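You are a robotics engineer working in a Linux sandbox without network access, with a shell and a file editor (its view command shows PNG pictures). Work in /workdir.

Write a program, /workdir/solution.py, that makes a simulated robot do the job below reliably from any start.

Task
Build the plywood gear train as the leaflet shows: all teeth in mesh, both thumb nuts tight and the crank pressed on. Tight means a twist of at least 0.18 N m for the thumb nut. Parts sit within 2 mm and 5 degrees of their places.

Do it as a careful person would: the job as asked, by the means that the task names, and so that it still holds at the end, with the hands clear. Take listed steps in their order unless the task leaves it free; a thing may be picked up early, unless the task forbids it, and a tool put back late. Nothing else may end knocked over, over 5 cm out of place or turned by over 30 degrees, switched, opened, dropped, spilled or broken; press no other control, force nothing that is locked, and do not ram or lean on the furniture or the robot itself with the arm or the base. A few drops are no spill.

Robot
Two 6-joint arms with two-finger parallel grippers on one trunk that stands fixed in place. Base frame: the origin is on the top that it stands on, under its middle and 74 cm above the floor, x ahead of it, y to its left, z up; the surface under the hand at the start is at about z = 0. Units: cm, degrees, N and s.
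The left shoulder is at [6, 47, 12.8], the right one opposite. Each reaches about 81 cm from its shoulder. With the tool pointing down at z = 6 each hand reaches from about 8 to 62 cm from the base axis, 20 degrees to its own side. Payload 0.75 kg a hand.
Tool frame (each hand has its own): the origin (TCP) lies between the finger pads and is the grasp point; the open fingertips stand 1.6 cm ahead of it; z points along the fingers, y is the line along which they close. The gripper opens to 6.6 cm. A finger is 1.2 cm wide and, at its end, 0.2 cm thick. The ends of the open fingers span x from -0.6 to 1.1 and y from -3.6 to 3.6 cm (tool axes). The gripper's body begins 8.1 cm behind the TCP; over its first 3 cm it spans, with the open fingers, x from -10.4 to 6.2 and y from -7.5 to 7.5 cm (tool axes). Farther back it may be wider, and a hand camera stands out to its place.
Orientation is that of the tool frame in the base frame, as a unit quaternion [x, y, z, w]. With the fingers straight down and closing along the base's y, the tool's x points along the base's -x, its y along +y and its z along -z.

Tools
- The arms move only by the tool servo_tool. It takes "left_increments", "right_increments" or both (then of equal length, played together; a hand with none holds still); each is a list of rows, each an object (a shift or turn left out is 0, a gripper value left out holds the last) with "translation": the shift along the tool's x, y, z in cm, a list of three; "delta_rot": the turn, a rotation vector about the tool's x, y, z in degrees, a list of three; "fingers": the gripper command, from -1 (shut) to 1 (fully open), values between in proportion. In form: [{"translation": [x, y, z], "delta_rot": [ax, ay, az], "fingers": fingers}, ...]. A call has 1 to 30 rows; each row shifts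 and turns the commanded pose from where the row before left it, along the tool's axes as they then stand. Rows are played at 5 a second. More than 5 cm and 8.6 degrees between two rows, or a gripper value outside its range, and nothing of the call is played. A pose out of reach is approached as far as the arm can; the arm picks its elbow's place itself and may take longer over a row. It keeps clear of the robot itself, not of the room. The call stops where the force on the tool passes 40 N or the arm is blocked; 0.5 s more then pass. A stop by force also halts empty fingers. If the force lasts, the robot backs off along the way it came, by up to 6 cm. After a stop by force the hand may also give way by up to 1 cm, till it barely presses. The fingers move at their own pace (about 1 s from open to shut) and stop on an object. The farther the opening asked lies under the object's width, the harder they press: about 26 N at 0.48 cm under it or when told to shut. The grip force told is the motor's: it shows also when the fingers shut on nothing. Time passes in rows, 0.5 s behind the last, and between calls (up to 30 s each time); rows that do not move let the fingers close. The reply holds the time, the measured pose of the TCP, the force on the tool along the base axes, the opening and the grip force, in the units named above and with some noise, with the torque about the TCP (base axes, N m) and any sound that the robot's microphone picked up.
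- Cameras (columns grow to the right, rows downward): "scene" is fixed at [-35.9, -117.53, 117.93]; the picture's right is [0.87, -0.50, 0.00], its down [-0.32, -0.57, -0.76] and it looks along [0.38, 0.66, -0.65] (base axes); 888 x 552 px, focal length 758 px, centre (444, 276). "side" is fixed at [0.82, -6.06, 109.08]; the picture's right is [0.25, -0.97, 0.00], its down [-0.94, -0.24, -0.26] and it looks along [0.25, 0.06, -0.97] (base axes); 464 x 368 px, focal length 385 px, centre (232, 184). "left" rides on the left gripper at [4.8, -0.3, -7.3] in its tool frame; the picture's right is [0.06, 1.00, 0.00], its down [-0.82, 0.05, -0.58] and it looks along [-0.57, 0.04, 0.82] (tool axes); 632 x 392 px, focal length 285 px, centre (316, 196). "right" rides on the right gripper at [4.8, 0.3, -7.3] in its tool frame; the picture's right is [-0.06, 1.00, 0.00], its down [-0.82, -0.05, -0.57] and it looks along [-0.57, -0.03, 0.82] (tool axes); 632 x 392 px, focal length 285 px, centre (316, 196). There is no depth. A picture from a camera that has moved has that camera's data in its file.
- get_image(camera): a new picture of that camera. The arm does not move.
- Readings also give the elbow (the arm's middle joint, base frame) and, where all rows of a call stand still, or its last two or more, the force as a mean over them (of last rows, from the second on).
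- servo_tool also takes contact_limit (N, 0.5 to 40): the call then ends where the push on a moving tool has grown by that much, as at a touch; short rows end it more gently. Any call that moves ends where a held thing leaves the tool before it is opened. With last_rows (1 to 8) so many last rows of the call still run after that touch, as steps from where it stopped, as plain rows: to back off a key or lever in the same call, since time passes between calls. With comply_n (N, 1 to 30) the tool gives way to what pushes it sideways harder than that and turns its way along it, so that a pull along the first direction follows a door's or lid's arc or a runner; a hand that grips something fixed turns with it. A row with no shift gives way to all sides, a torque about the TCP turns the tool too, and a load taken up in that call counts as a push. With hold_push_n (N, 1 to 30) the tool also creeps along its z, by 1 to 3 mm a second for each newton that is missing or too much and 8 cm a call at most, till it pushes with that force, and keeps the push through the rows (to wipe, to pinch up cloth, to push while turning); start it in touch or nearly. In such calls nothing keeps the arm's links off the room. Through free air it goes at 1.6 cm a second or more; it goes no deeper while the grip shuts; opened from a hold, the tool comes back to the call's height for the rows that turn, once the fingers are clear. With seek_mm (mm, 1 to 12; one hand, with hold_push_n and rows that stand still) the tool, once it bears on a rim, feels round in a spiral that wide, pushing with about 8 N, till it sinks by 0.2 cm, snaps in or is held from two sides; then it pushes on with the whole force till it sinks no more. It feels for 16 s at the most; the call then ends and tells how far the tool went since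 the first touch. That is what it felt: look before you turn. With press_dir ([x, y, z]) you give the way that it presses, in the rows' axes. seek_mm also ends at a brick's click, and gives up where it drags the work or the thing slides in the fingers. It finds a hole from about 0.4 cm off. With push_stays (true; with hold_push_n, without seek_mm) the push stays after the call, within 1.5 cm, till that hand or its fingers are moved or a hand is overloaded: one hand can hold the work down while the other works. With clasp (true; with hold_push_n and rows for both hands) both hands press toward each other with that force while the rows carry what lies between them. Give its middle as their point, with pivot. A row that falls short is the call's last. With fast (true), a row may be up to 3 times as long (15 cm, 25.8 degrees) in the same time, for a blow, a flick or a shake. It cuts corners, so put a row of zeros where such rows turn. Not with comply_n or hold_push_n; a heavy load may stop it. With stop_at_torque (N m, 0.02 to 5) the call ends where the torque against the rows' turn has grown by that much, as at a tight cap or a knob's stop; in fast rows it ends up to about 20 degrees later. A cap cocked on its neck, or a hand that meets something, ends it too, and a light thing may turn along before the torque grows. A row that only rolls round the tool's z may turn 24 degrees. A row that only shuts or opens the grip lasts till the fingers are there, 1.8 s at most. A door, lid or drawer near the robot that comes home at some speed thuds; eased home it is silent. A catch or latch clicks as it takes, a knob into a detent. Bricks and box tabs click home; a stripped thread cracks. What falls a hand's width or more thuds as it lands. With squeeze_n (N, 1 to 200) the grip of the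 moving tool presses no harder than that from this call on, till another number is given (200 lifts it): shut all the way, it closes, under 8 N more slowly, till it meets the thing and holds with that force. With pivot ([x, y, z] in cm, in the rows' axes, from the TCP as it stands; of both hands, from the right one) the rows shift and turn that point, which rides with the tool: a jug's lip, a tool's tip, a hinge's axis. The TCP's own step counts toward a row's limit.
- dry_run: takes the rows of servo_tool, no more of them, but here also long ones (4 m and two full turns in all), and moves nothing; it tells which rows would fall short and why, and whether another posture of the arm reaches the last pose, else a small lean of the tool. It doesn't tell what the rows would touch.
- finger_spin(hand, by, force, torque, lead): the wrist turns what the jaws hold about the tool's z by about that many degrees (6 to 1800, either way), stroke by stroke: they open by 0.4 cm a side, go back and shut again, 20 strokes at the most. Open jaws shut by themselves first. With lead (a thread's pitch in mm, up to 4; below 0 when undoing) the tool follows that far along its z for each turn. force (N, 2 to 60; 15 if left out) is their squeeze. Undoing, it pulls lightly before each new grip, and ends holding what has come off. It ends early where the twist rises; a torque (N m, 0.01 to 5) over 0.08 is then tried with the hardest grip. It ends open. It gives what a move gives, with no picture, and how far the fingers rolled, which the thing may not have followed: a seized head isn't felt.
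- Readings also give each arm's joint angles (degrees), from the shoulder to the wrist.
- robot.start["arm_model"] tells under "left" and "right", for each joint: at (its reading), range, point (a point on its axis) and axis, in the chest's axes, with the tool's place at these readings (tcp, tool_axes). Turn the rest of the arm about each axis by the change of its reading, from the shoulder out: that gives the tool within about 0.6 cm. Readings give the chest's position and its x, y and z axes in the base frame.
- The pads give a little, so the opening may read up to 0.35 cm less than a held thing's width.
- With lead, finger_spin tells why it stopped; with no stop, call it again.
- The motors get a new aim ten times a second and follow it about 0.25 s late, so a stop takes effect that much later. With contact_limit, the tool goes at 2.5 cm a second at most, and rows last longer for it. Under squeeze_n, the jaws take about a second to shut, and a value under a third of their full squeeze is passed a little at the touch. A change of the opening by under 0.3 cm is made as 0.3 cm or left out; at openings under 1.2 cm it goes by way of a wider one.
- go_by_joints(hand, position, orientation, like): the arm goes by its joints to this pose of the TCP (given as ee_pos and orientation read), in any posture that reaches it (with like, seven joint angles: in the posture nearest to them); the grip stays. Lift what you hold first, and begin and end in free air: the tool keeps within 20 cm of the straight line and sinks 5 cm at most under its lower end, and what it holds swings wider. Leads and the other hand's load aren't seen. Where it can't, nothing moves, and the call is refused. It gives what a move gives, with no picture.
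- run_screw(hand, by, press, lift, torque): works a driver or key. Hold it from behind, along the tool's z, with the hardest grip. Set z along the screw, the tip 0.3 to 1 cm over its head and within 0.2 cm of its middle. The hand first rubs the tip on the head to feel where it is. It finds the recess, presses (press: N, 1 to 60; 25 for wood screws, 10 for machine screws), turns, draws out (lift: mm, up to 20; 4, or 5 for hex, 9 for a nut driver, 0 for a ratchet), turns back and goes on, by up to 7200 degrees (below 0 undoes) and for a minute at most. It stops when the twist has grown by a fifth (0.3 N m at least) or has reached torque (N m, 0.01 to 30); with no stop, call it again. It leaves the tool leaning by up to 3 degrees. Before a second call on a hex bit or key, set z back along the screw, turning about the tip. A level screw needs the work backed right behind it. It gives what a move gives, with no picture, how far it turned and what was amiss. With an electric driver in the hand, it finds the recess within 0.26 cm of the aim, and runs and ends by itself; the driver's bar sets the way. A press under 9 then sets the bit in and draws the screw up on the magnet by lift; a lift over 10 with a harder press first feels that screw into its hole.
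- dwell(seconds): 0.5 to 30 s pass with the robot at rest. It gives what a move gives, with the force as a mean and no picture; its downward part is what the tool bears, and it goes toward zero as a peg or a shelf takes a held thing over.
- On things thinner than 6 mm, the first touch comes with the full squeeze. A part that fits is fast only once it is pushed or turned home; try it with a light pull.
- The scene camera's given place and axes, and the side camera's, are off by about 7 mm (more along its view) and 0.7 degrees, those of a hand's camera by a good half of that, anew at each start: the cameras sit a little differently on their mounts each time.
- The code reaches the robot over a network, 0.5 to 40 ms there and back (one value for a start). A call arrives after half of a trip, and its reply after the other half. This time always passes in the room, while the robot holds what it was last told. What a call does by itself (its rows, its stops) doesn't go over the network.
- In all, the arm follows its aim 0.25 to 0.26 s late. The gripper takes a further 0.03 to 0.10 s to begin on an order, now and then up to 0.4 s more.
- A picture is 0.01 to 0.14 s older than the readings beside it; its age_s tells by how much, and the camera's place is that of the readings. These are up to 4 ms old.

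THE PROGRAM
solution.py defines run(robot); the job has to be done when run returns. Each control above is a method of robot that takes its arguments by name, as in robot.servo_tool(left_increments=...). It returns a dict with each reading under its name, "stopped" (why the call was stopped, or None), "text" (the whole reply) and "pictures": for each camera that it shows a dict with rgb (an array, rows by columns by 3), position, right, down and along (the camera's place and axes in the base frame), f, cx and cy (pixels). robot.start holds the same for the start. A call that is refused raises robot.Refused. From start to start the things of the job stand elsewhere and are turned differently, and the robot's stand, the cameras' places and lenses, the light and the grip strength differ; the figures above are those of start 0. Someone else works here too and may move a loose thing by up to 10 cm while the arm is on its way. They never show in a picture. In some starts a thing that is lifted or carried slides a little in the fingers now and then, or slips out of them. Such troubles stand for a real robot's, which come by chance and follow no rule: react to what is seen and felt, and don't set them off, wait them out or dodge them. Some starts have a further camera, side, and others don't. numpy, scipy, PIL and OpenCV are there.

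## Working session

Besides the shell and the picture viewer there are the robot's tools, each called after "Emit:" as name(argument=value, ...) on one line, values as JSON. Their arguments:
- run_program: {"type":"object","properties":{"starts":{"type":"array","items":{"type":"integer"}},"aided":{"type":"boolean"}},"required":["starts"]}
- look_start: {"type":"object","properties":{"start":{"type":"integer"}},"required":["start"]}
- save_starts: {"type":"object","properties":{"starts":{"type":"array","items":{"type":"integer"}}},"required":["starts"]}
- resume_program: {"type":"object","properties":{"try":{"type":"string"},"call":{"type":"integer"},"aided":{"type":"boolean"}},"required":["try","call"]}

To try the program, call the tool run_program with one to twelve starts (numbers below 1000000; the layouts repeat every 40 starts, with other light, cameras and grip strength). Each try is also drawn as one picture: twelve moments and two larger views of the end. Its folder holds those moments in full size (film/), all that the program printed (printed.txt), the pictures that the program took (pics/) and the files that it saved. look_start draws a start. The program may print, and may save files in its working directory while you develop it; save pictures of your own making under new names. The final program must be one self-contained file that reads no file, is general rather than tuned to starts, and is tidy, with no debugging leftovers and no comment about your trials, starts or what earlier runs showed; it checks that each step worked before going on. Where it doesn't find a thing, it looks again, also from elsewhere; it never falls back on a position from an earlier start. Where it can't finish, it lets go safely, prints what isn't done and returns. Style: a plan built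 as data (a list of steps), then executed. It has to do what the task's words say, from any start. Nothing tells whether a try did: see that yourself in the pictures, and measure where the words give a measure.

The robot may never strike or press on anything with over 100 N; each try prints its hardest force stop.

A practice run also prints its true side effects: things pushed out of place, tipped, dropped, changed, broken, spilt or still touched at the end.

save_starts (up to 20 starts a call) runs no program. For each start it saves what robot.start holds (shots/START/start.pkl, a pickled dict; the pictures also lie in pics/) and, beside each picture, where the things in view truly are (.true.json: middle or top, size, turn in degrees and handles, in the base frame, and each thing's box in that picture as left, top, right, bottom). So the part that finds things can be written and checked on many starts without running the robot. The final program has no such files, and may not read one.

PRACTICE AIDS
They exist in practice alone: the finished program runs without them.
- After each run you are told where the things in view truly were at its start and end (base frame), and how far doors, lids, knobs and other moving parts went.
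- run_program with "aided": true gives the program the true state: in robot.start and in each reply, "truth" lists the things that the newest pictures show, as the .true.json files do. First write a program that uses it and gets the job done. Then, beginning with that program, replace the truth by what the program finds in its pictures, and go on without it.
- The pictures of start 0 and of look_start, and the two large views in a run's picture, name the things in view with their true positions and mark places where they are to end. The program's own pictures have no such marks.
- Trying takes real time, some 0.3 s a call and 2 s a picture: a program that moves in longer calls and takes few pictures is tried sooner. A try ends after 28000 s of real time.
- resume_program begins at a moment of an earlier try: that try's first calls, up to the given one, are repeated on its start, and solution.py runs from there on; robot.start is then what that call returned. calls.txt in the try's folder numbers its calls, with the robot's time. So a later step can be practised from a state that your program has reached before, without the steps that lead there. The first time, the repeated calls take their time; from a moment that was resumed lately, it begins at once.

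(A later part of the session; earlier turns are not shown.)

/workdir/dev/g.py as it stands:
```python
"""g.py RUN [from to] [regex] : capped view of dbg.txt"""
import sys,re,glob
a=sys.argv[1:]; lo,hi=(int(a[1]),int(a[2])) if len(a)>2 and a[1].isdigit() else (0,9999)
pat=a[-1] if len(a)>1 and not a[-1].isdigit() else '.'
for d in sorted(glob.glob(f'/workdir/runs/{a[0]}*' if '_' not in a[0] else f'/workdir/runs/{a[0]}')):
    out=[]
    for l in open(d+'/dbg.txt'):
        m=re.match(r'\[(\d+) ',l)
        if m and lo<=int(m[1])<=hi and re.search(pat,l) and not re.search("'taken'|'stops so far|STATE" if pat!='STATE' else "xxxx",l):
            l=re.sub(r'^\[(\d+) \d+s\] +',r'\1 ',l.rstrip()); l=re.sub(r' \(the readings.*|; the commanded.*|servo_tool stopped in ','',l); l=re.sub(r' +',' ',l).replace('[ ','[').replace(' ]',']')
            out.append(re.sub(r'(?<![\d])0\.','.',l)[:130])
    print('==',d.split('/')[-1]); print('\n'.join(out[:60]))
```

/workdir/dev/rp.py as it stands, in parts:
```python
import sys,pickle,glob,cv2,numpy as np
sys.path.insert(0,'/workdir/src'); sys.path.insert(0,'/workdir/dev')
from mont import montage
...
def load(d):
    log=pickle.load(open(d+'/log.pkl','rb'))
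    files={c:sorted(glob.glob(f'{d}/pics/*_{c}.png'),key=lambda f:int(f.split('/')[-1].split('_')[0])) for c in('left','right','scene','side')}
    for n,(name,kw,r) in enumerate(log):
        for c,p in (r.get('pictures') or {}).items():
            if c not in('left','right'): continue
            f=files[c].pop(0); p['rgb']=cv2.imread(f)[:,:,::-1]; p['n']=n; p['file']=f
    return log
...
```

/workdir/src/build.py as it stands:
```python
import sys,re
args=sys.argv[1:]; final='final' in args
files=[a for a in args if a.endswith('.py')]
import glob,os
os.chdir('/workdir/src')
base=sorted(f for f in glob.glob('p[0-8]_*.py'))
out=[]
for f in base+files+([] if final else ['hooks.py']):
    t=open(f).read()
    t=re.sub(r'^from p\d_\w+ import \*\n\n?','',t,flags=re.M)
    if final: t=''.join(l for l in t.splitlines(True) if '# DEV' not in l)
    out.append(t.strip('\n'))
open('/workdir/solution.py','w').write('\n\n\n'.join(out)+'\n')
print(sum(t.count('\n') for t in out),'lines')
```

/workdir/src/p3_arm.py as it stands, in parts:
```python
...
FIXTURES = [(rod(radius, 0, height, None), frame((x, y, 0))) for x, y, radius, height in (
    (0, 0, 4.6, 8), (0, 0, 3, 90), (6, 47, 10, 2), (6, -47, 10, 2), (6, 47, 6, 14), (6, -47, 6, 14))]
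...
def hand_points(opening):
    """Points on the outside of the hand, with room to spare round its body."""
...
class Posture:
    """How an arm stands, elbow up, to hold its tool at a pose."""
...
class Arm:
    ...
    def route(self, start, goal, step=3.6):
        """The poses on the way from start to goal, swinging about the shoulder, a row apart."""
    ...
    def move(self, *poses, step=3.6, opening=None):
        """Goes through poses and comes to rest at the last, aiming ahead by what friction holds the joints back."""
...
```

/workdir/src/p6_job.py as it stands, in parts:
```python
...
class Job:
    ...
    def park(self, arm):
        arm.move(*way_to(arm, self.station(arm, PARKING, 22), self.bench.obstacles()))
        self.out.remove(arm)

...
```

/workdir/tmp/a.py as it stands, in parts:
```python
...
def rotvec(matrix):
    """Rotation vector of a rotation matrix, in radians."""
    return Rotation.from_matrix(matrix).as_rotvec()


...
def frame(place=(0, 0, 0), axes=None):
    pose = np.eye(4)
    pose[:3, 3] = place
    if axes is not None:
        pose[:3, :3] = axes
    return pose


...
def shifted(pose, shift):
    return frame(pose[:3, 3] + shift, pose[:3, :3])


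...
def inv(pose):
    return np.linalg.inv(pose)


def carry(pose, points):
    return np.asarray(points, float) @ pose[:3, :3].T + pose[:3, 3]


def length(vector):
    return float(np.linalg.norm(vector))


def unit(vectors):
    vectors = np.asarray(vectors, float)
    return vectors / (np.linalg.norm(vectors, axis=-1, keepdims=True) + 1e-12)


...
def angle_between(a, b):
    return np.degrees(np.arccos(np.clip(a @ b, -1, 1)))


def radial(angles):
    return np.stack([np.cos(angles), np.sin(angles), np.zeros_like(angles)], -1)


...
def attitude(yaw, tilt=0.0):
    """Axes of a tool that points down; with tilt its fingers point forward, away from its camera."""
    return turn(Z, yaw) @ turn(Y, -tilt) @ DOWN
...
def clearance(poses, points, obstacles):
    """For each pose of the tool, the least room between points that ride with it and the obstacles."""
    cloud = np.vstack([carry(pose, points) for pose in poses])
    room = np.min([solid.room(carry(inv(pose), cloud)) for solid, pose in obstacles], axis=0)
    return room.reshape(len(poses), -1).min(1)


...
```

```bash
cd /workdir; cat > dev/truth.py <<'E'
import json,glob,numpy as np
def truth(s):
    out=[]
    for f in sorted(glob.glob(f'/workdir/shots/{s%40}/pics/*.true.json')):
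        d=json.load(open(f))
        things=d if isinstance(d,list) else d.get('things',d)
        for t in things:
            if 'centre' in t and not any(o['name']==t['name'] and np.allclose(o['centre'],t['centre'],atol=.3) for o in out): out.append(t)
    return out
E
cd dev; python - <<'E'
from truth import *
rows=[(s,t['name'],np.array(t['centre'])) for s in range(40) for t in truth(s) if t['name'] not in('leaflet','bridge rest')]
ds=sorted((np.hypot(p[0]-6,abs(p[1])-47),s,n,p.round(1).tolist()) for s,n,p in rows)
for d in ds[:16]: print(round(d[0],1),*d[1:])
ds=sorted((np.hypot(p[0],p[1]),s,n,p.round(1).tolist()) for s,n,p in rows)
for d in ds[:16]: print(round(d[0],1),*d[1:])
E
cd ..; cat > src/x_dry.py <<'E'
def run(robot):
    job = Job(robot); arm = job.arms[0]; out = []
    arm.move(frame((24, 32, 20), attitude(0)))
    def ask(pose):
        row = inv(arm.aim) @ pose
        r = robot.r.dry_run(left_increments=[{"translation": row[:3, 3].tolist(), "delta_rot": np.degrees(rotvec(row[:3, :3])).tolist()}])
        return r
    r = ask(frame((12.3, 33.8, 2), attitude(-42))); print({k: v for k, v in r.items()})
    r = ask(frame((22.3, 33.8, 2), attitude(-42))); print({k: v for k, v in r.items()})
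    r = ask(frame((5, 5, 2), attitude(0))); print({k: v for k, v in r.items()})
    r = ask(frame((75, 5, 2), attitude(0))); print({k: v for k, v in r.items()})
E
python src/build.py x_dry.py
```

```text
12.7 7 thumb nut [11.8, -35.7, 0.7]
13.4 35 thumb nut [18.9, -50.6, 0.7]
13.9 1 thumb nut [19.0, -42.2, 0.7]
13.9 6 black pillar [18.2, -40.4, 2.1]
14.6 32 tall spacer [11.1, 33.3, 1.1]
14.6 30 blue gear [13.6, 34.5, 2.2]
14.8 3 tall spacer [12.1, 33.5, 1.1]
15.0 33 black pillar [18.7, -54.9, 2.1]
15.0 24 thumb nut [17.3, -37.1, 0.7]
15.5 8 thumb nut [4.0, -31.6, 0.7]
15.6 30 orange crank [15.0, -34.3, 1.0]
15.7 19 orange crank [8.8, -31.6, 1.0]
15.7 11 blue gear [21.5, 44.5, 2.2]
16.0 34 thumb nut [2.2, -31.5, 0.7]
16.0 33 thumb nut [15.3, -34.0, 0.7]
16.2 6 blue gear [16.3, 34.5, 2.2]
8.3 24 tall spacer [7.7, 3.0, 1.1]
9.6 16 tall spacer [9.6, 0.2, 1.1]
9.6 11 thumb nut [9.3, -2.4, 0.7]
10.6 9 short spacer [10.6, 0.7, 0.6]
10.8 32 black pillar [10.8, -0.7, 2.1]
11.8 36 thumb nut [10.8, -4.7, 0.7]
12.0 22 orange crank [6.1, -10.3, 1.0]
12.2 5 red gear [11.8, -3.1, 0.9]
12.3 22 blue gear [12.3, -0.7, 2.2]
12.4 38 thumb nut [8.8, 8.7, 0.7]
13.0 20 short spacer [7.0, 10.9, 0.6]
13.0 8 short spacer [13.0, 0.6, 0.6]
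13.3 23 orange crank [12.8, 3.6, 1.0]
13.6 9 black pillar [6.0, -12.2, 2.1]
13.8 15 short spacer [12.9, 4.8, 0.6]
13.8 4 orange crank [13.4, -3.5, 1.0]
1688 lines
```

Emit:
run_program(starts=[3])

```text
start 3: the program ran to its end; ended at 2 s after 5 calls; force stops 0; side effects: none; picture: runs/019_start3/film.png
truly, at the start (base frame, cm): short spacer middle [51.5, 18.3, 0.6], turned 33.0 degrees; tall spacer middle [12.1, 33.5, 1.1], turned 9.0 degrees; black pillar middle [46.1, -26.0, 2.1], turned -99.0 degrees; black pillar middle [39.6, -18.5, 2.1], turned -87.0 degrees; blue gear middle [18.3, 12.6, 2.2], turned -30.0 degrees; yellow gear middle [35.7, 20.6, 0.9], turned 138.0 degrees; green gear middle [21.1, 26.2, 0.9], turned -10.0 degrees; red gear middle [10.0, -27.6, 0.9], turned -17.0 degrees; gear bridge middle [47.0, -8.2, 1.7], turned -106.0 degrees; thumb nut middle [30.4, -18.6, 0.7], turned 77.0 degrees; thumb nut middle [12.9, -10.3, 0.7], turned -158.0 degrees; orange crank middle [22.8, -10.7, 1.0], turned 82.0 degrees; bridge rest middle [47.0, -8.2, 0.7], turned -106.0 degrees; leaflet middle [65.6, 5.8, 13.3], turned -90.0 degrees
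truly, at the end (base frame, cm): short spacer middle [51.5, 18.3, 0.6], turned 33.0 degrees; tall spacer middle [12.1, 33.5, 1.1], turned 9.0 degrees; black pillar middle [46.1, -26.0, 2.1], turned -99.0 degrees; black pillar middle [39.6, -18.5, 2.1], turned -87.0 degrees; blue gear middle [18.3, 12.6, 2.2], turned -30.0 degrees; yellow gear middle [35.7, 20.6, 0.9], turned 138.0 degrees; green gear middle [21.1, 26.2, 0.9], turned -10.0 degrees; red gear middle [10.0, -27.6, 0.9], turned -17.0 degrees; gear bridge middle [47.0, -8.2, 1.7], turned -106.0 degrees; thumb nut middle [30.4, -18.6, 0.7], turned 77.0 degrees; thumb nut middle [12.9, -10.3, 0.7], turned -158.0 degrees; orange crank middle [22.8, -10.7, 1.0], turned 82.0 degrees; bridge rest middle [47.0, -8.2, 0.7], turned -106.0 degrees; leaflet middle [65.6, 5.8, 13.3], turned -90.0 degrees
{'stopped': None, 'text': "left hand would fall short: row 1 (row 1: the arm would meet the robot's body; short by 2.2 cm and 4.0 degrees; no clear posture reaches the last pose from here; it does with the tool turned by [-1.0, 15.0, 0.0] degrees about the base axes)", 'left hand would fall short': "row 1 (row 1: the arm would meet the robot's body; short by 2.2 cm and 4.0 degrees; no clear posture reaches the last pose from here; it does with the tool turned by [-1.0, 15.0, 0.0] degrees about the base axes)", 'pictures': {}}
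{'stopped': None, 'text': 'every row is in reach', 'every row is in reach': '', 'pictures': {}}
{'stopped': None, 'text': "left hand would fall short: row 1 (row 1: the arm would meet the robot's body; short by 2.3 cm and 0.0 degrees; no clear posture reaches the last pose from here)", 'left hand would fall short': "row 1 (row 1: the arm would meet the robot's body; short by 2.3 cm and 0.0 degrees; no clear posture reaches the last pose from here)", 'pictures': {}}
{'stopped': None, 'text': 'left hand would fall short: row 1 (row 1: the arm is stretched; short by 23.8 cm and 0.0 degrees; no clear posture reaches the last pose from here)', 'left hand would fall short': 'row 1 (row 1: the arm is stretched; short by 23.8 cm and 0.0 degrees; no clear posture reaches the last pose from here)', 'pictures': {}}
0 troubles
```

```bash
cd /workdir; cat > src/x_dry.py <<'E'
def run(robot):
    import pickle
    job = Job(robot); arm = job.arms[0]; out = []
    job.park(job.arms[1])
    arm.move(frame((24, 32, 20), attitude(0)))
    rng = np.random.default_rng(1)
    def ask(pose):
        up = shifted(pose, Z * (16 - pose[2, 3]))
        poses = arm.route(arm.aim, up, 20)
        poses = [arm.aim] + poses[::-1][::3][::-1] + [pose]
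        rows = [inv(a) @ b for a, b in zip(poses, poses[1:])]
        r = robot.r.dry_run(left_increments=[{"translation": row[:3, 3].tolist(), "delta_rot": np.degrees(rotvec(row[:3, :3])).tolist()} for row in rows])
        return len(rows), r['text']
    while len(out) < 900:
        tilt = rng.choice([0, 0, 0, 10, 20, 30, 40, -12, -22, -30])
        if len(out) % 3:
            b, d = np.radians(rng.uniform(-115, 35)), rng.uniform(11, 21)
            p = arm.shoulder * (1, 1, 0) + d * radial(np.array(b))
        else:
            p = np.array([rng.uniform(4, 16), rng.uniform(-10, 14), 0])
            if length(p) < 7.5 or length(p) > 17: continue
        pose = frame(p + Z * rng.choice([1.9, 1.9, 4.5, 8]), attitude(rng.uniform(-180, 180), tilt))
        po = Posture(arm.shoulder, pose)
        if not (po.span < 58.4 and po.radius > 6 and 22 < po.bend < 120 and po.twist < 70 and abs(po.roll) < 155): continue
        try: out.append((pose, *ask(pose)))
        except robot.Refused as e: print(e); break
    pickle.dump(out, open('dry.pkl', 'wb'))
E
python src/build.py x_dry.py
```

```text
1704 lines
```

Emit:
run_program(starts=[3])

```text
start 3: the program ran to its end; ended at 23 s after 902 calls; force stops 0; side effects: none; picture: runs/020_start3/film.png
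truly, at the start (base frame, cm): short spacer middle [51.5, 18.3, 0.6], turned 33.0 degrees; tall spacer middle [12.1, 33.5, 1.1], turned 9.0 degrees; black pillar middle [46.1, -26.0, 2.1], turned -99.0 degrees; black pillar middle [39.6, -18.5, 2.1], turned -87.0 degrees; blue gear middle [18.3, 12.6, 2.2], turned -30.0 degrees; yellow gear middle [35.7, 20.6, 0.9], turned 138.0 degrees; green gear middle [21.1, 26.2, 0.9], turned -10.0 degrees; red gear middle [10.0, -27.6, 0.9], turned -17.0 degrees; gear bridge middle [47.0, -8.2, 1.7], turned -106.0 degrees; thumb nut middle [30.4, -18.6, 0.7], turned 77.0 degrees; thumb nut middle [12.9, -10.3, 0.7], turned -158.0 degrees; orange crank middle [22.8, -10.7, 1.0], turned 82.0 degrees; bridge rest middle [47.0, -8.2, 0.7], turned -106.0 degrees; leaflet middle [65.6, 5.8, 13.3], turned -90.0 degrees
truly, at the end (base frame, cm): short spacer middle [51.5, 18.3, 0.6], turned 33.0 degrees; tall spacer middle [12.1, 33.5, 1.1], turned 9.0 degrees; black pillar middle [46.1, -26.0, 2.1], turned -99.0 degrees; black pillar middle [39.6, -18.5, 2.1], turned -87.0 degrees; blue gear middle [18.3, 12.6, 2.2], turned -30.0 degrees; yellow gear middle [35.7, 20.6, 0.9], turned 138.0 degrees; green gear middle [21.1, 26.2, 0.9], turned -10.0 degrees; red gear middle [10.0, -27.6, 0.9], turned -17.0 degrees; gear bridge middle [47.0, -8.2, 1.7], turned -106.0 degrees; thumb nut middle [30.4, -18.6, 0.7], turned 77.0 degrees; thumb nut middle [12.9, -10.3, 0.7], turned -158.0 degrees; orange crank middle [22.8, -10.7, 1.0], turned 82.0 degrees
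0 troubles
```

```bash
cd /workdir/src; cat > ../dev/dr.py <<'E'
import sys; sys.path.insert(0,'/workdir/src')
from p6_job import *
import pickle,re,collections
np.set_printoptions(precision=1,suppress=True,linewidth=200)
D=pickle.load(open('/workdir/runs/020_start3/dry.pkl','rb'))
sh=np.array([6,47,12.8])
print(collections.Counter(re.sub(r'[\d.]+|; no clear.*|; it does.*|; another.*','',t)[:90] for _,_,t in D).most_common(12))
import matplotlib
E
python ../dev/dr.py 2>&1 | head -20
```

```text
[('every row is in reach', 530), ("left hand would fall short: row  (row : the arm would meet the robot's body; short by  cm ", 349), ("left hand would fall short: row ,  (row : the arm would meet the robot's body; short by  c", 10), ('left hand would fall short: row  (row : the arm is stretched; short by  cm and  degrees', 6), ('left hand would fall short: row  (row : joint  at its end ( is at the shoulder); short by ', 3), ('left hand would fall short: row ,  (row : the arm is stretched; short by  cm and  degrees', 1), ("left hand would fall short: row , ,  (row : the arm would meet the robot's body; short by ", 1)]
Traceback (most recent call last):
  File "/workdir/src/../dev/dr.py", line 8, in <module>
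    import matplotlib
ModuleNotFoundError: No module named 'matplotlib'
```

```bash
cd /workdir/src; cat > ../dev/dr.py <<'E'
import sys; sys.path.insert(0,'/workdir/src')
from p6_job import *
import pickle,re,collections
np.set_printoptions(precision=1,suppress=True,linewidth=200)
D=pickle.load(open('/workdir/runs/020_start3/dry.pkl','rb'))
sh=np.array([6,47,12.8])
hp=hand_points(6.6)
for near_sh in (1,0):
    rows=[]
    for pose,n,t in D:
        if (pose[1,3]>20)!=near_sh: continue
        po=Posture(sh,pose)
        bad=t!='every row is in reach'
        c=(6,47) if near_sh else (0,0)
        P=carry(pose,hp); d=np.hypot(P[:,0]-c[0],P[:,1]-c[1])
        rows.append((bad,po.span,po.radius,d.min(),np.hypot(*(pose[:2,3]-c)),po.roll,pose[2,3],po.possible,clearance([pose],hp,FIXTURES)[0],'body' in t,angle_between(pose[:3,2],-Z)))
    R=np.array(rows,float)
    print('near shoulder' if near_sh else 'trunk',len(R),R[:,0].mean())
    for name,k in (('span',1),('radius',2),('dmin',3),('clear',8)):
        e=np.percentile(R[:,k],np.arange(0,101,10))
        print(name,' '.join(f'{a:.1f}:{R[(R[:,k]>=a)&(R[:,k]<=b),0].mean():.2f}' for a,b in zip(e,e[1:])))
    ok=(R[:,7]>0)&(R[:,8]>0.3)
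    print('accepted',ok.sum(),'bad among',R[ok,0].sum())
    B=R[ok&(R[:,0]>0)]
    print(B[np.argsort(-B[:,3])][:14])
E
python ../dev/dr.py
```

```text
near shoulder 600 0.515
span 9.5:0.93 14.6:0.90 16.3:0.88 17.5:0.67 18.7:0.77 19.8:0.55 20.9:0.25 22.2:0.17 23.4:0.03 24.9:0.00
radius 6.0:0.78 10.7:0.95 12.4:0.87 13.8:0.80 15.2:0.62 16.5:0.55 17.6:0.28 18.9:0.17 20.3:0.13 22.5:0.00
dmin 0.5:0.93 3.6:0.90 4.6:0.90 5.7:0.88 6.7:0.65 7.7:0.53 8.7:0.33 10.0:0.02 11.0:0.00 12.2:0.00
clear -5.5:0.98 -2.2:0.97 -1.1:0.85 0.1:0.88 1.1:0.72 1.9:0.55 2.9:0.18 3.9:0.02 4.8:0.00 5.8:0.00
accepted 380 bad among 109.0
[[   1.    20.9   19.4   10.8   19.    55.     1.9    1.     4.1    1.    22. ]
 [   1.    17.8   17.3    9.5   19.9 -141.6    1.9    1.     3.5    1.    40. ]
 [   1.    20.    17.8    9.4   17.8  102.3    1.9    1.     3.4    1.     0. ]
 [   1.    20.7   18.8    9.3   15.8   32.8    1.9    1.     1.8    1.    12. ]
 [   1.    19.5   18.4    9.3   17.7   43.9    1.9    1.     2.7    1.    30. ]
 [   1.    18.3   17.2    9.3   19.1   52.8    1.9    1.     3.3    1.    30. ]
 [   1.    17.2   15.4    9.2   19.2  -81.9    1.9    1.     3.2    1.    22. ]
 [   1.    20.    17.8    9.1   17.8  111.1    1.9    1.     3.1    1.     0. ]
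 [   1.    19.4   17.4    9.1   17.1   67.5    1.9    1.     2.8    1.    12. ]
 [   1.    21.6   20.1    9.1   15.6  149.1    1.9    1.     1.7    1.    20. ]
 [   1.    19.8   17.6    9.    17.6 -122.8    1.9    1.     3.     1.     0. ]
 [   1.    21.2   17.6    9.    17.6 -119.2    4.5    1.     3.     1.     0. ]
 [   1.    18.8   16.4    8.9   16.4  -44.4    1.9    1.     2.6    1.     0. ]
 [   1.    19.7   16.7    8.9   18.4  103.4    4.5    1.     2.9    1.    20. ]]
trunk 300 0.20333333333333334
span 29.4:0.00 37.5:0.13 39.3:0.20 42.7:0.33 44.6:0.27 46.4:0.30 49.1:0.13 51.7:0.17 54.4:0.13 56.2:0.37
radius 26.8:0.00 36.0:0.13 38.0:0.20 41.3:0.23 43.4:0.30 45.2:0.37 47.8:0.13 50.7:0.13 53.4:0.10 55.1:0.43
dmin 0.2:0.77 0.9:0.70 1.7:0.20 2.6:0.07 3.4:0.07 4.4:0.13 5.2:0.00 6.2:0.03 7.3:0.03 8.5:0.03
clear -4.4:0.87 -2.4:0.57 -1.7:0.27 -0.6:0.03 0.3:0.07 1.1:0.13 2.0:0.00 3.1:0.03 4.2:0.07 5.2:0.00
accepted 179 bad among 9.0
[[   1.    58.2   57.8    8.8   12.9  -22.     1.9    1.     4.2    0.    30. ]
 [   1.    57.5   56.8    8.2   16.9   60.9    1.9    1.     4.4    0.     0. ]
 [   1.    58.3   57.8    6.8   14.6    6.2    1.9    1.     3.6    0.    22. ]
 [   1.    57.    56.2    5.1   13.2   36.     1.9    1.     2.     0.     0. ]
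 [   1.    58.2   57.5    4.8   10.4  -26.2    1.9    1.     1.8    0.    12. ]
 [   1.    57.4   56.8    4.6   12.8  150.8    1.9    1.     1.6    0.    20. ]
 [   1.    58.3   57.2    4.5   13.6  -97.6    4.5    1.     1.5    0.    10. ]
 [   1.    57.9   56.7    4.    12.8   75.4    4.5    1.     1.     0.     0. ]
 [   1.    56.4   55.4    3.6   13.4 -113.1    8.     1.     0.6    1.    40. ]]
```

```bash
cd /workdir/src; cat > ../dev/dr2.py <<'E'
import sys; sys.path.insert(0,'/workdir/src')
from p6_job import *
import pickle,re,collections
from scipy.optimize import minimize
np.set_printoptions(precision=1,suppress=True,linewidth=200)
D=pickle.load(open('/workdir/runs/020_start3/dry.pkl','rb'))
sh=np.array([6,47,12.8])
hp=hand_points(6.6)
S=[(p,'body' in t) for p,n,t in D if p[1,3]>20]
bad=np.array([b for _,b in S])
P=np.array([carry(p,hp) for p,_ in S]); d=np.hypot(P[...,0]-6,P[...,1]-47); z=P[...,2]
res=[]
for zl in (0,2,4,6,8):
  for zh in (8,10,12,14,16,18,20,24,30):
    if zh<=zl: continue
    m=np.hypot(d,np.maximum(0,np.maximum(zl-z,z-zh))).min(1)
    R=np.sort(m[bad])[-2]
    res.append(((m[~bad]<=R).sum(),zl,zh,round(R,1),round(m[bad].max(),1)))
print(sorted(res)[:8], (~bad).sum())
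res=[]
for zh in (4,6,8,10,12,14,16,18,20,24,30):
    m=np.where(z<zh,d,99).min(1); R=np.sort(m[bad])[-2]
    res.append(((m[~bad]<=R).sum(),zh,round(R,1),round(m[bad].max(),1)))
print(sorted(res)[:8])
# which poses at small distance are OK
for p,b in S:
    r=np.hypot(p[0,3]-6,p[1,3]-47)
    if r<14.2 and not b and p[2,3]<5:
        po=Posture(sh,p); out=unit((p[:3,3]-sh)*(1,1,0))
        print(round(r,1),p[2,3],'roll',round(po.roll),'lean in',round(np.degrees(np.arcsin(-p[:3,2]@out))),'tilt',round(angle_between(p[:3,2],-Z)),'span',round(po.span,1),'dmin',round(np.hypot(*(carry(p,hp)[:,:2]-(6,47)).T).min(),1))
E
python ../dev/dr2.py
```

```text
[(np.int64(72), 0, 10, np.float64(9.7), np.float64(10.8)), (np.int64(72), 2, 10, np.float64(9.7), np.float64(10.8)), (np.int64(72), 4, 10, np.float64(9.7), np.float64(10.8)), (np.int64(72), 6, 10, np.float64(9.7), np.float64(10.8)), (np.int64(79), 0, 8, np.float64(10.2), np.float64(10.8)), (np.int64(79), 2, 8, np.float64(10.2), np.float64(10.8)), (np.int64(79), 4, 8, np.float64(10.2), np.float64(10.8)), (np.int64(79), 6, 8, np.float64(10.2), np.float64(10.8))] 291
[(np.int64(73), 14, np.float64(9.7), np.float64(10.8)), (np.int64(78), 10, np.float64(10.9), np.float64(11.0)), (np.int64(79), 12, np.float64(10.2), np.float64(10.8)), (np.int64(92), 16, np.float64(9.5), np.float64(10.8)), (np.int64(94), 18, np.float64(9.5), np.float64(10.8)), (np.int64(94), 20, np.float64(9.5), np.float64(10.8)), (np.int64(94), 24, np.float64(9.5), np.float64(10.8)), (np.int64(94), 30, np.float64(9.5), np.float64(10.8))]
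14.0 1.9 roll 10 lean in 21 tilt 22 span 22.6 dmin 9.7
14.1 4.5 roll -9 lean in 28 tilt 30 span 25.4 dmin 11.1
13.0 4.5 roll -4 lean in 30 tilt 30 span 24.7 dmin 10.7
12.7 1.9 roll 5 lean in 12 tilt 12 span 18.9 dmin 7.5
13.0 4.5 roll 0 lean in 12 tilt 12 span 20.5 dmin 8.0
```

```bash
cd /workdir; for r in 018_start2 018_start5 018_start18; do grep -E "transfer|refit" runs/$r/dbg.txt | sed -E 's/^\[[0-9]+ [0-9]+s\] +//' | awk '/transfer/{printf "\n%s %s:", $2,$3} /refit/{printf " %s/%s", $2,$3}' | tr '\n' ';'; echo; done; python dev/g.py 018_start18 116 140 'refit|closed|TROUBLE|transfer|STOP'; python dev/g.py 018_start5 525 560 'refit|closed|TROUBLE|transfer|STOP|hold'
```

```text
;short spacer: 94/0.95 89/0.92;tall spacer: 107/0.95 107/0.96;yellow gear: 224/0.91 194/0.85;blue gear: 123/0.79 102/0.86;green gear: 235/0.83 210/0.88;red gear: 130/0.78 118/0.89;pillar on: 130/0.95 119/0.87;pillar on: 126/0.93 123/0.91;bridge on: 279/1.0 272/0.97;bridge on: 373/1.0;bridge on: 364/0.99 339/0.93;thumb nut: 87/0.91 96/1.0;thumb nut: 95/0.99 94/0.98;thumb nut: 0/0.0;thumb nut: 84/1.0 85/0.92;thumb nut: 92/0.96 94/0.98
;short spacer: 94/0.97 93/0.96;short spacer: 91/0.94 93/0.96;tall spacer: 106/0.95 107/0.96;yellow gear: 207/0.82 216/0.87;blue gear: 124/0.79 103/0.87;green gear: 216/0.79 212/0.86;red gear: 126/0.76 121/0.85;pillar on: 128/0.95 119/0.88;pillar on: 128/0.95 119/0.88;pillar on: 129/0.94 124/0.92;bridge on: 278/1.0 280/1.0;thumb nut: 92/0.96 95/0.99;thumb nut: 92/0.96 96/1.0;thumb nut: 94/0.98 94/0.98;crank on: 149/0.87 142/0.85;crank on: 116/0.76
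;short spacer: 91/0.94 92/0.95;short spacer: 94/0.97 94/0.97;tall spacer: 106/0.95 109/0.98;yellow gear: 225/0.89 7/0.03;yellow gear: 214/0.89 172/0.84;blue gear: 123/0.88 106/0.85;green gear: 191/0.79 194/0.87;green gear: 210/0.79 201/0.84;red gear: 135/0.76 121/0.86;pillar on: 129/0.95 124/0.91;pillar on: 129/0.95 120/0.89;bridge on: 280/1.0 266/0.96;thumb nut: 89/0.93 96/1.0;thumb nut: 93/0.97 95/0.99;thumb nut: 0/0.0;thumb nut: 88/1.0 88/0.96;thumb nut: 94/0.98 96/1.0
== 018_start18
117 transfer yellow gear on the left axle left 20 3.1 True
120 refit 225 .89 [.07 -.03 .03 -.08 -.18 1.39] [50.73 30.06 .]
122 refit 7 .03 [.62 -.35 .17 .24 .71 -21.62] [51.35 29.71 .17]
127 closed .0 4.55
128 TROUBLE the hand did not get hold of the yellow gear
132 transfer yellow gear on the left axle left 20 2.6 True
134 refit 214 .89 [-.06 .17 .02 .34 .04 .7] [52.33 21.98 -.02]
136 refit 172 .84 [.07 -.03 .06 .1 .07 .09] [52.4 21.96 .05]
137 closed 4.37 4.55
== 018_start5
529 STOPPED row 6 (right hand): the torque grew by the amount asked
532 transfer crank on the shaft right 0 4.3 False
534 refit 149 .87 [-.01 -.16 .15 -.41 .25 .21] [27.6 -28.72 1.28]
536 refit 142 .85 [-.02 .13 -.06 .57 -.15 .35] [27.57 -28.59 1.23]
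541 closed 4.54 4.7
544 hold 110 .73 [-.03 .18 .03 -.5 -.34 .12]
547 transfer crank on the shaft right 40 7.8 False
550 refit 116 .76 [-.15 -.11 -.42 .23 -1.06 -.63] [10.85 -6.27 .77]
550 TROUBLE no way was found to bring the crank
554 TROUBLE no way was found to bring the crank
558 TROUBLE no way was found to bring the crank
```

```bash
cd /workdir; python - <<'E'
import pickle,numpy as np
for run,lo,hi in (('018_start5',340,530),('018_start18',330,480)):
    L=pickle.load(open(f'runs/{run}/log.pkl','rb'))
    print(run)
    n=0
    for i,(name,kw,r) in enumerate(L):
        if 'stop_at_torque' in kw:
            s='left' if 'left_increments' in kw else 'right'
            rows=kw[s+'_increments']; p=L[i-1][2]
            n+=1
            if len(rows)==13 and abs(rows[0]['delta_rot'][2])<3.1: tag='slow'
            else: tag='fast'
            print(i,s[0],tag,round(p[s+'_joint angles'][6]),'>',round(r[s+'_joint angles'][6]),'M',p[s+'_moment'][2],r[s+'_moment'][2],'w',r[s+'_width'],r[s+'_grip_force'],'STOP' if r['stopped'] else '', end=' | ' if tag=='slow' else '\n')
    print()
E
```

```text
018_start5
348 l fast -26 > -150 M -0.16 0.16 w 2.68 31.4 
357 l slow 149 > 113 M -0.1 0.09 w 2.64 31.0  | 358 l fast 113 > -149 M 0.09 0.15 w 2.64 30.5 
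367 l slow 148 > 113 M -0.09 0.12 w 2.67 30.8  | 368 l fast 113 > -149 M 0.12 0.18 w 2.67 30.8 
377 l slow 149 > 113 M -0.14 0.11 w 2.68 31.3  | 378 l fast 113 > -150 M 0.11 0.11 w 2.68 31.5 
387 l slow 149 > 114 M -0.11 0.15 w 2.66 31.2  | 388 l fast 114 > -150 M 0.15 0.14 w 2.66 31.2 
397 l slow 149 > 113 M -0.04 0.14 w 2.68 31.0  | 398 l fast 113 > -150 M 0.14 0.09 w 2.68 30.7 
407 l slow 148 > 113 M -0.08 0.12 w 2.67 30.8  | 408 l fast 113 > -150 M 0.12 0.07 w 2.67 30.9 
415 l slow 149 > 113 M -0.13 0.08 w 2.66 31.3  | 416 l fast 113 > -149 M 0.08 0.21 w 1.22 30.7 
425 l slow 149 > 133 M -0.14 -0.26 w 2.64 31.2 STOP | 451 r fast 32 > 149 M 0.13 0.14 w 2.64 31.6 
457 r slow -150 > -114 M -0.08 0.14 w 2.67 31.4  | 458 r fast -114 > 150 M 0.14 0.09 w 2.67 30.6 
467 r slow -149 > -113 M 0.08 0.17 w 2.67 30.8  | 468 r fast -113 > 150 M 0.17 0.12 w 2.67 31.0 
477 r slow -149 > -113 M 0.05 0.12 w 2.67 31.6  | 478 r fast -113 > 150 M 0.12 0.13 w 2.67 30.6 
486 r slow -149 > -113 M 0.13 0.12 w 2.67 30.5  | 487 r fast -113 > 149 M 0.12 0.08 w 2.67 30.6 
494 r slow -149 > -113 M 0.1 0.14 w 2.66 30.8  | 495 r fast -113 > 149 M 0.14 0.1 w 2.66 30.4 
503 r slow -148 > -112 M -0.04 0.12 w 2.68 31.1  | 504 r fast -112 > 149 M 0.12 0.1 w 2.68 31.3 
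511 r slow -149 > -113 M 0.11 0.12 w 2.66 30.8  | 512 r fast -113 > 149 M 0.12 0.31 w 2.44 31.3 
519 r slow -149 > -113 M 0.09 0.26 w 2.67 30.8  | 520 r fast -113 > -56 M 0.26 -0.29 w 1.86 30.8 STOP
529 r slow -143 > -130 M -0.17 -0.38 w 2.66 30.6 STOP | 
018_start18
355 l slow 12 > -24 M 0.11 0.12 w 2.66 33.1  | 356 l fast -24 > -150 M 0.12 0.12 w 2.66 33.1 
365 l slow 149 > 113 M -0.02 0.15 w 2.69 33.3  | 366 l fast 113 > -150 M 0.15 0.07 w 2.66 32.6 
372 l slow 149 > 113 M 0.11 0.12 w 2.66 33.4  | 373 l fast 113 > -149 M 0.12 0.11 w 2.66 33.0 
378 l slow 150 > 114 M -0.08 0.11 w 2.66 34.0  | 379 l fast 114 > -150 M 0.11 0.07 w 2.66 33.2 
387 l slow 149 > 113 M -0.02 0.12 w 2.69 32.8  | 388 l fast 113 > -150 M 0.12 0.06 w 2.69 32.6 
396 l slow 149 > 113 M 0.13 0.13 w 2.64 33.1  | 397 l fast 113 > -150 M 0.13 0.08 w 2.66 33.3 
406 l slow 149 > 114 M 0.01 0.16 w 2.62 33.2  | 407 l fast 114 > -150 M 0.16 0.12 w 2.62 32.4 
416 l slow 149 > 114 M -0.01 0.11 w 2.66 33.1  | 417 l fast 114 > -149 M 0.11 0.28 w 2.5 32.5 
425 l slow 149 > 113 M -0.11 0.07 w 1.75 33.0  | 426 l fast 113 > 69 M 0.07 -0.06 w 0.0 25.7 STOP
436 l slow 156 > 120 M -0.01 0.08 w 0.0 24.2  | 437 l fast 120 > -150 M 0.08 0.05 w 0.0 23.2 
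451 l slow 152 > 117 M -0.08 0.18 w 0.0 25.7  | 452 l fast 117 > -150 M 0.18 0.11 w 0.0 25.7 
```

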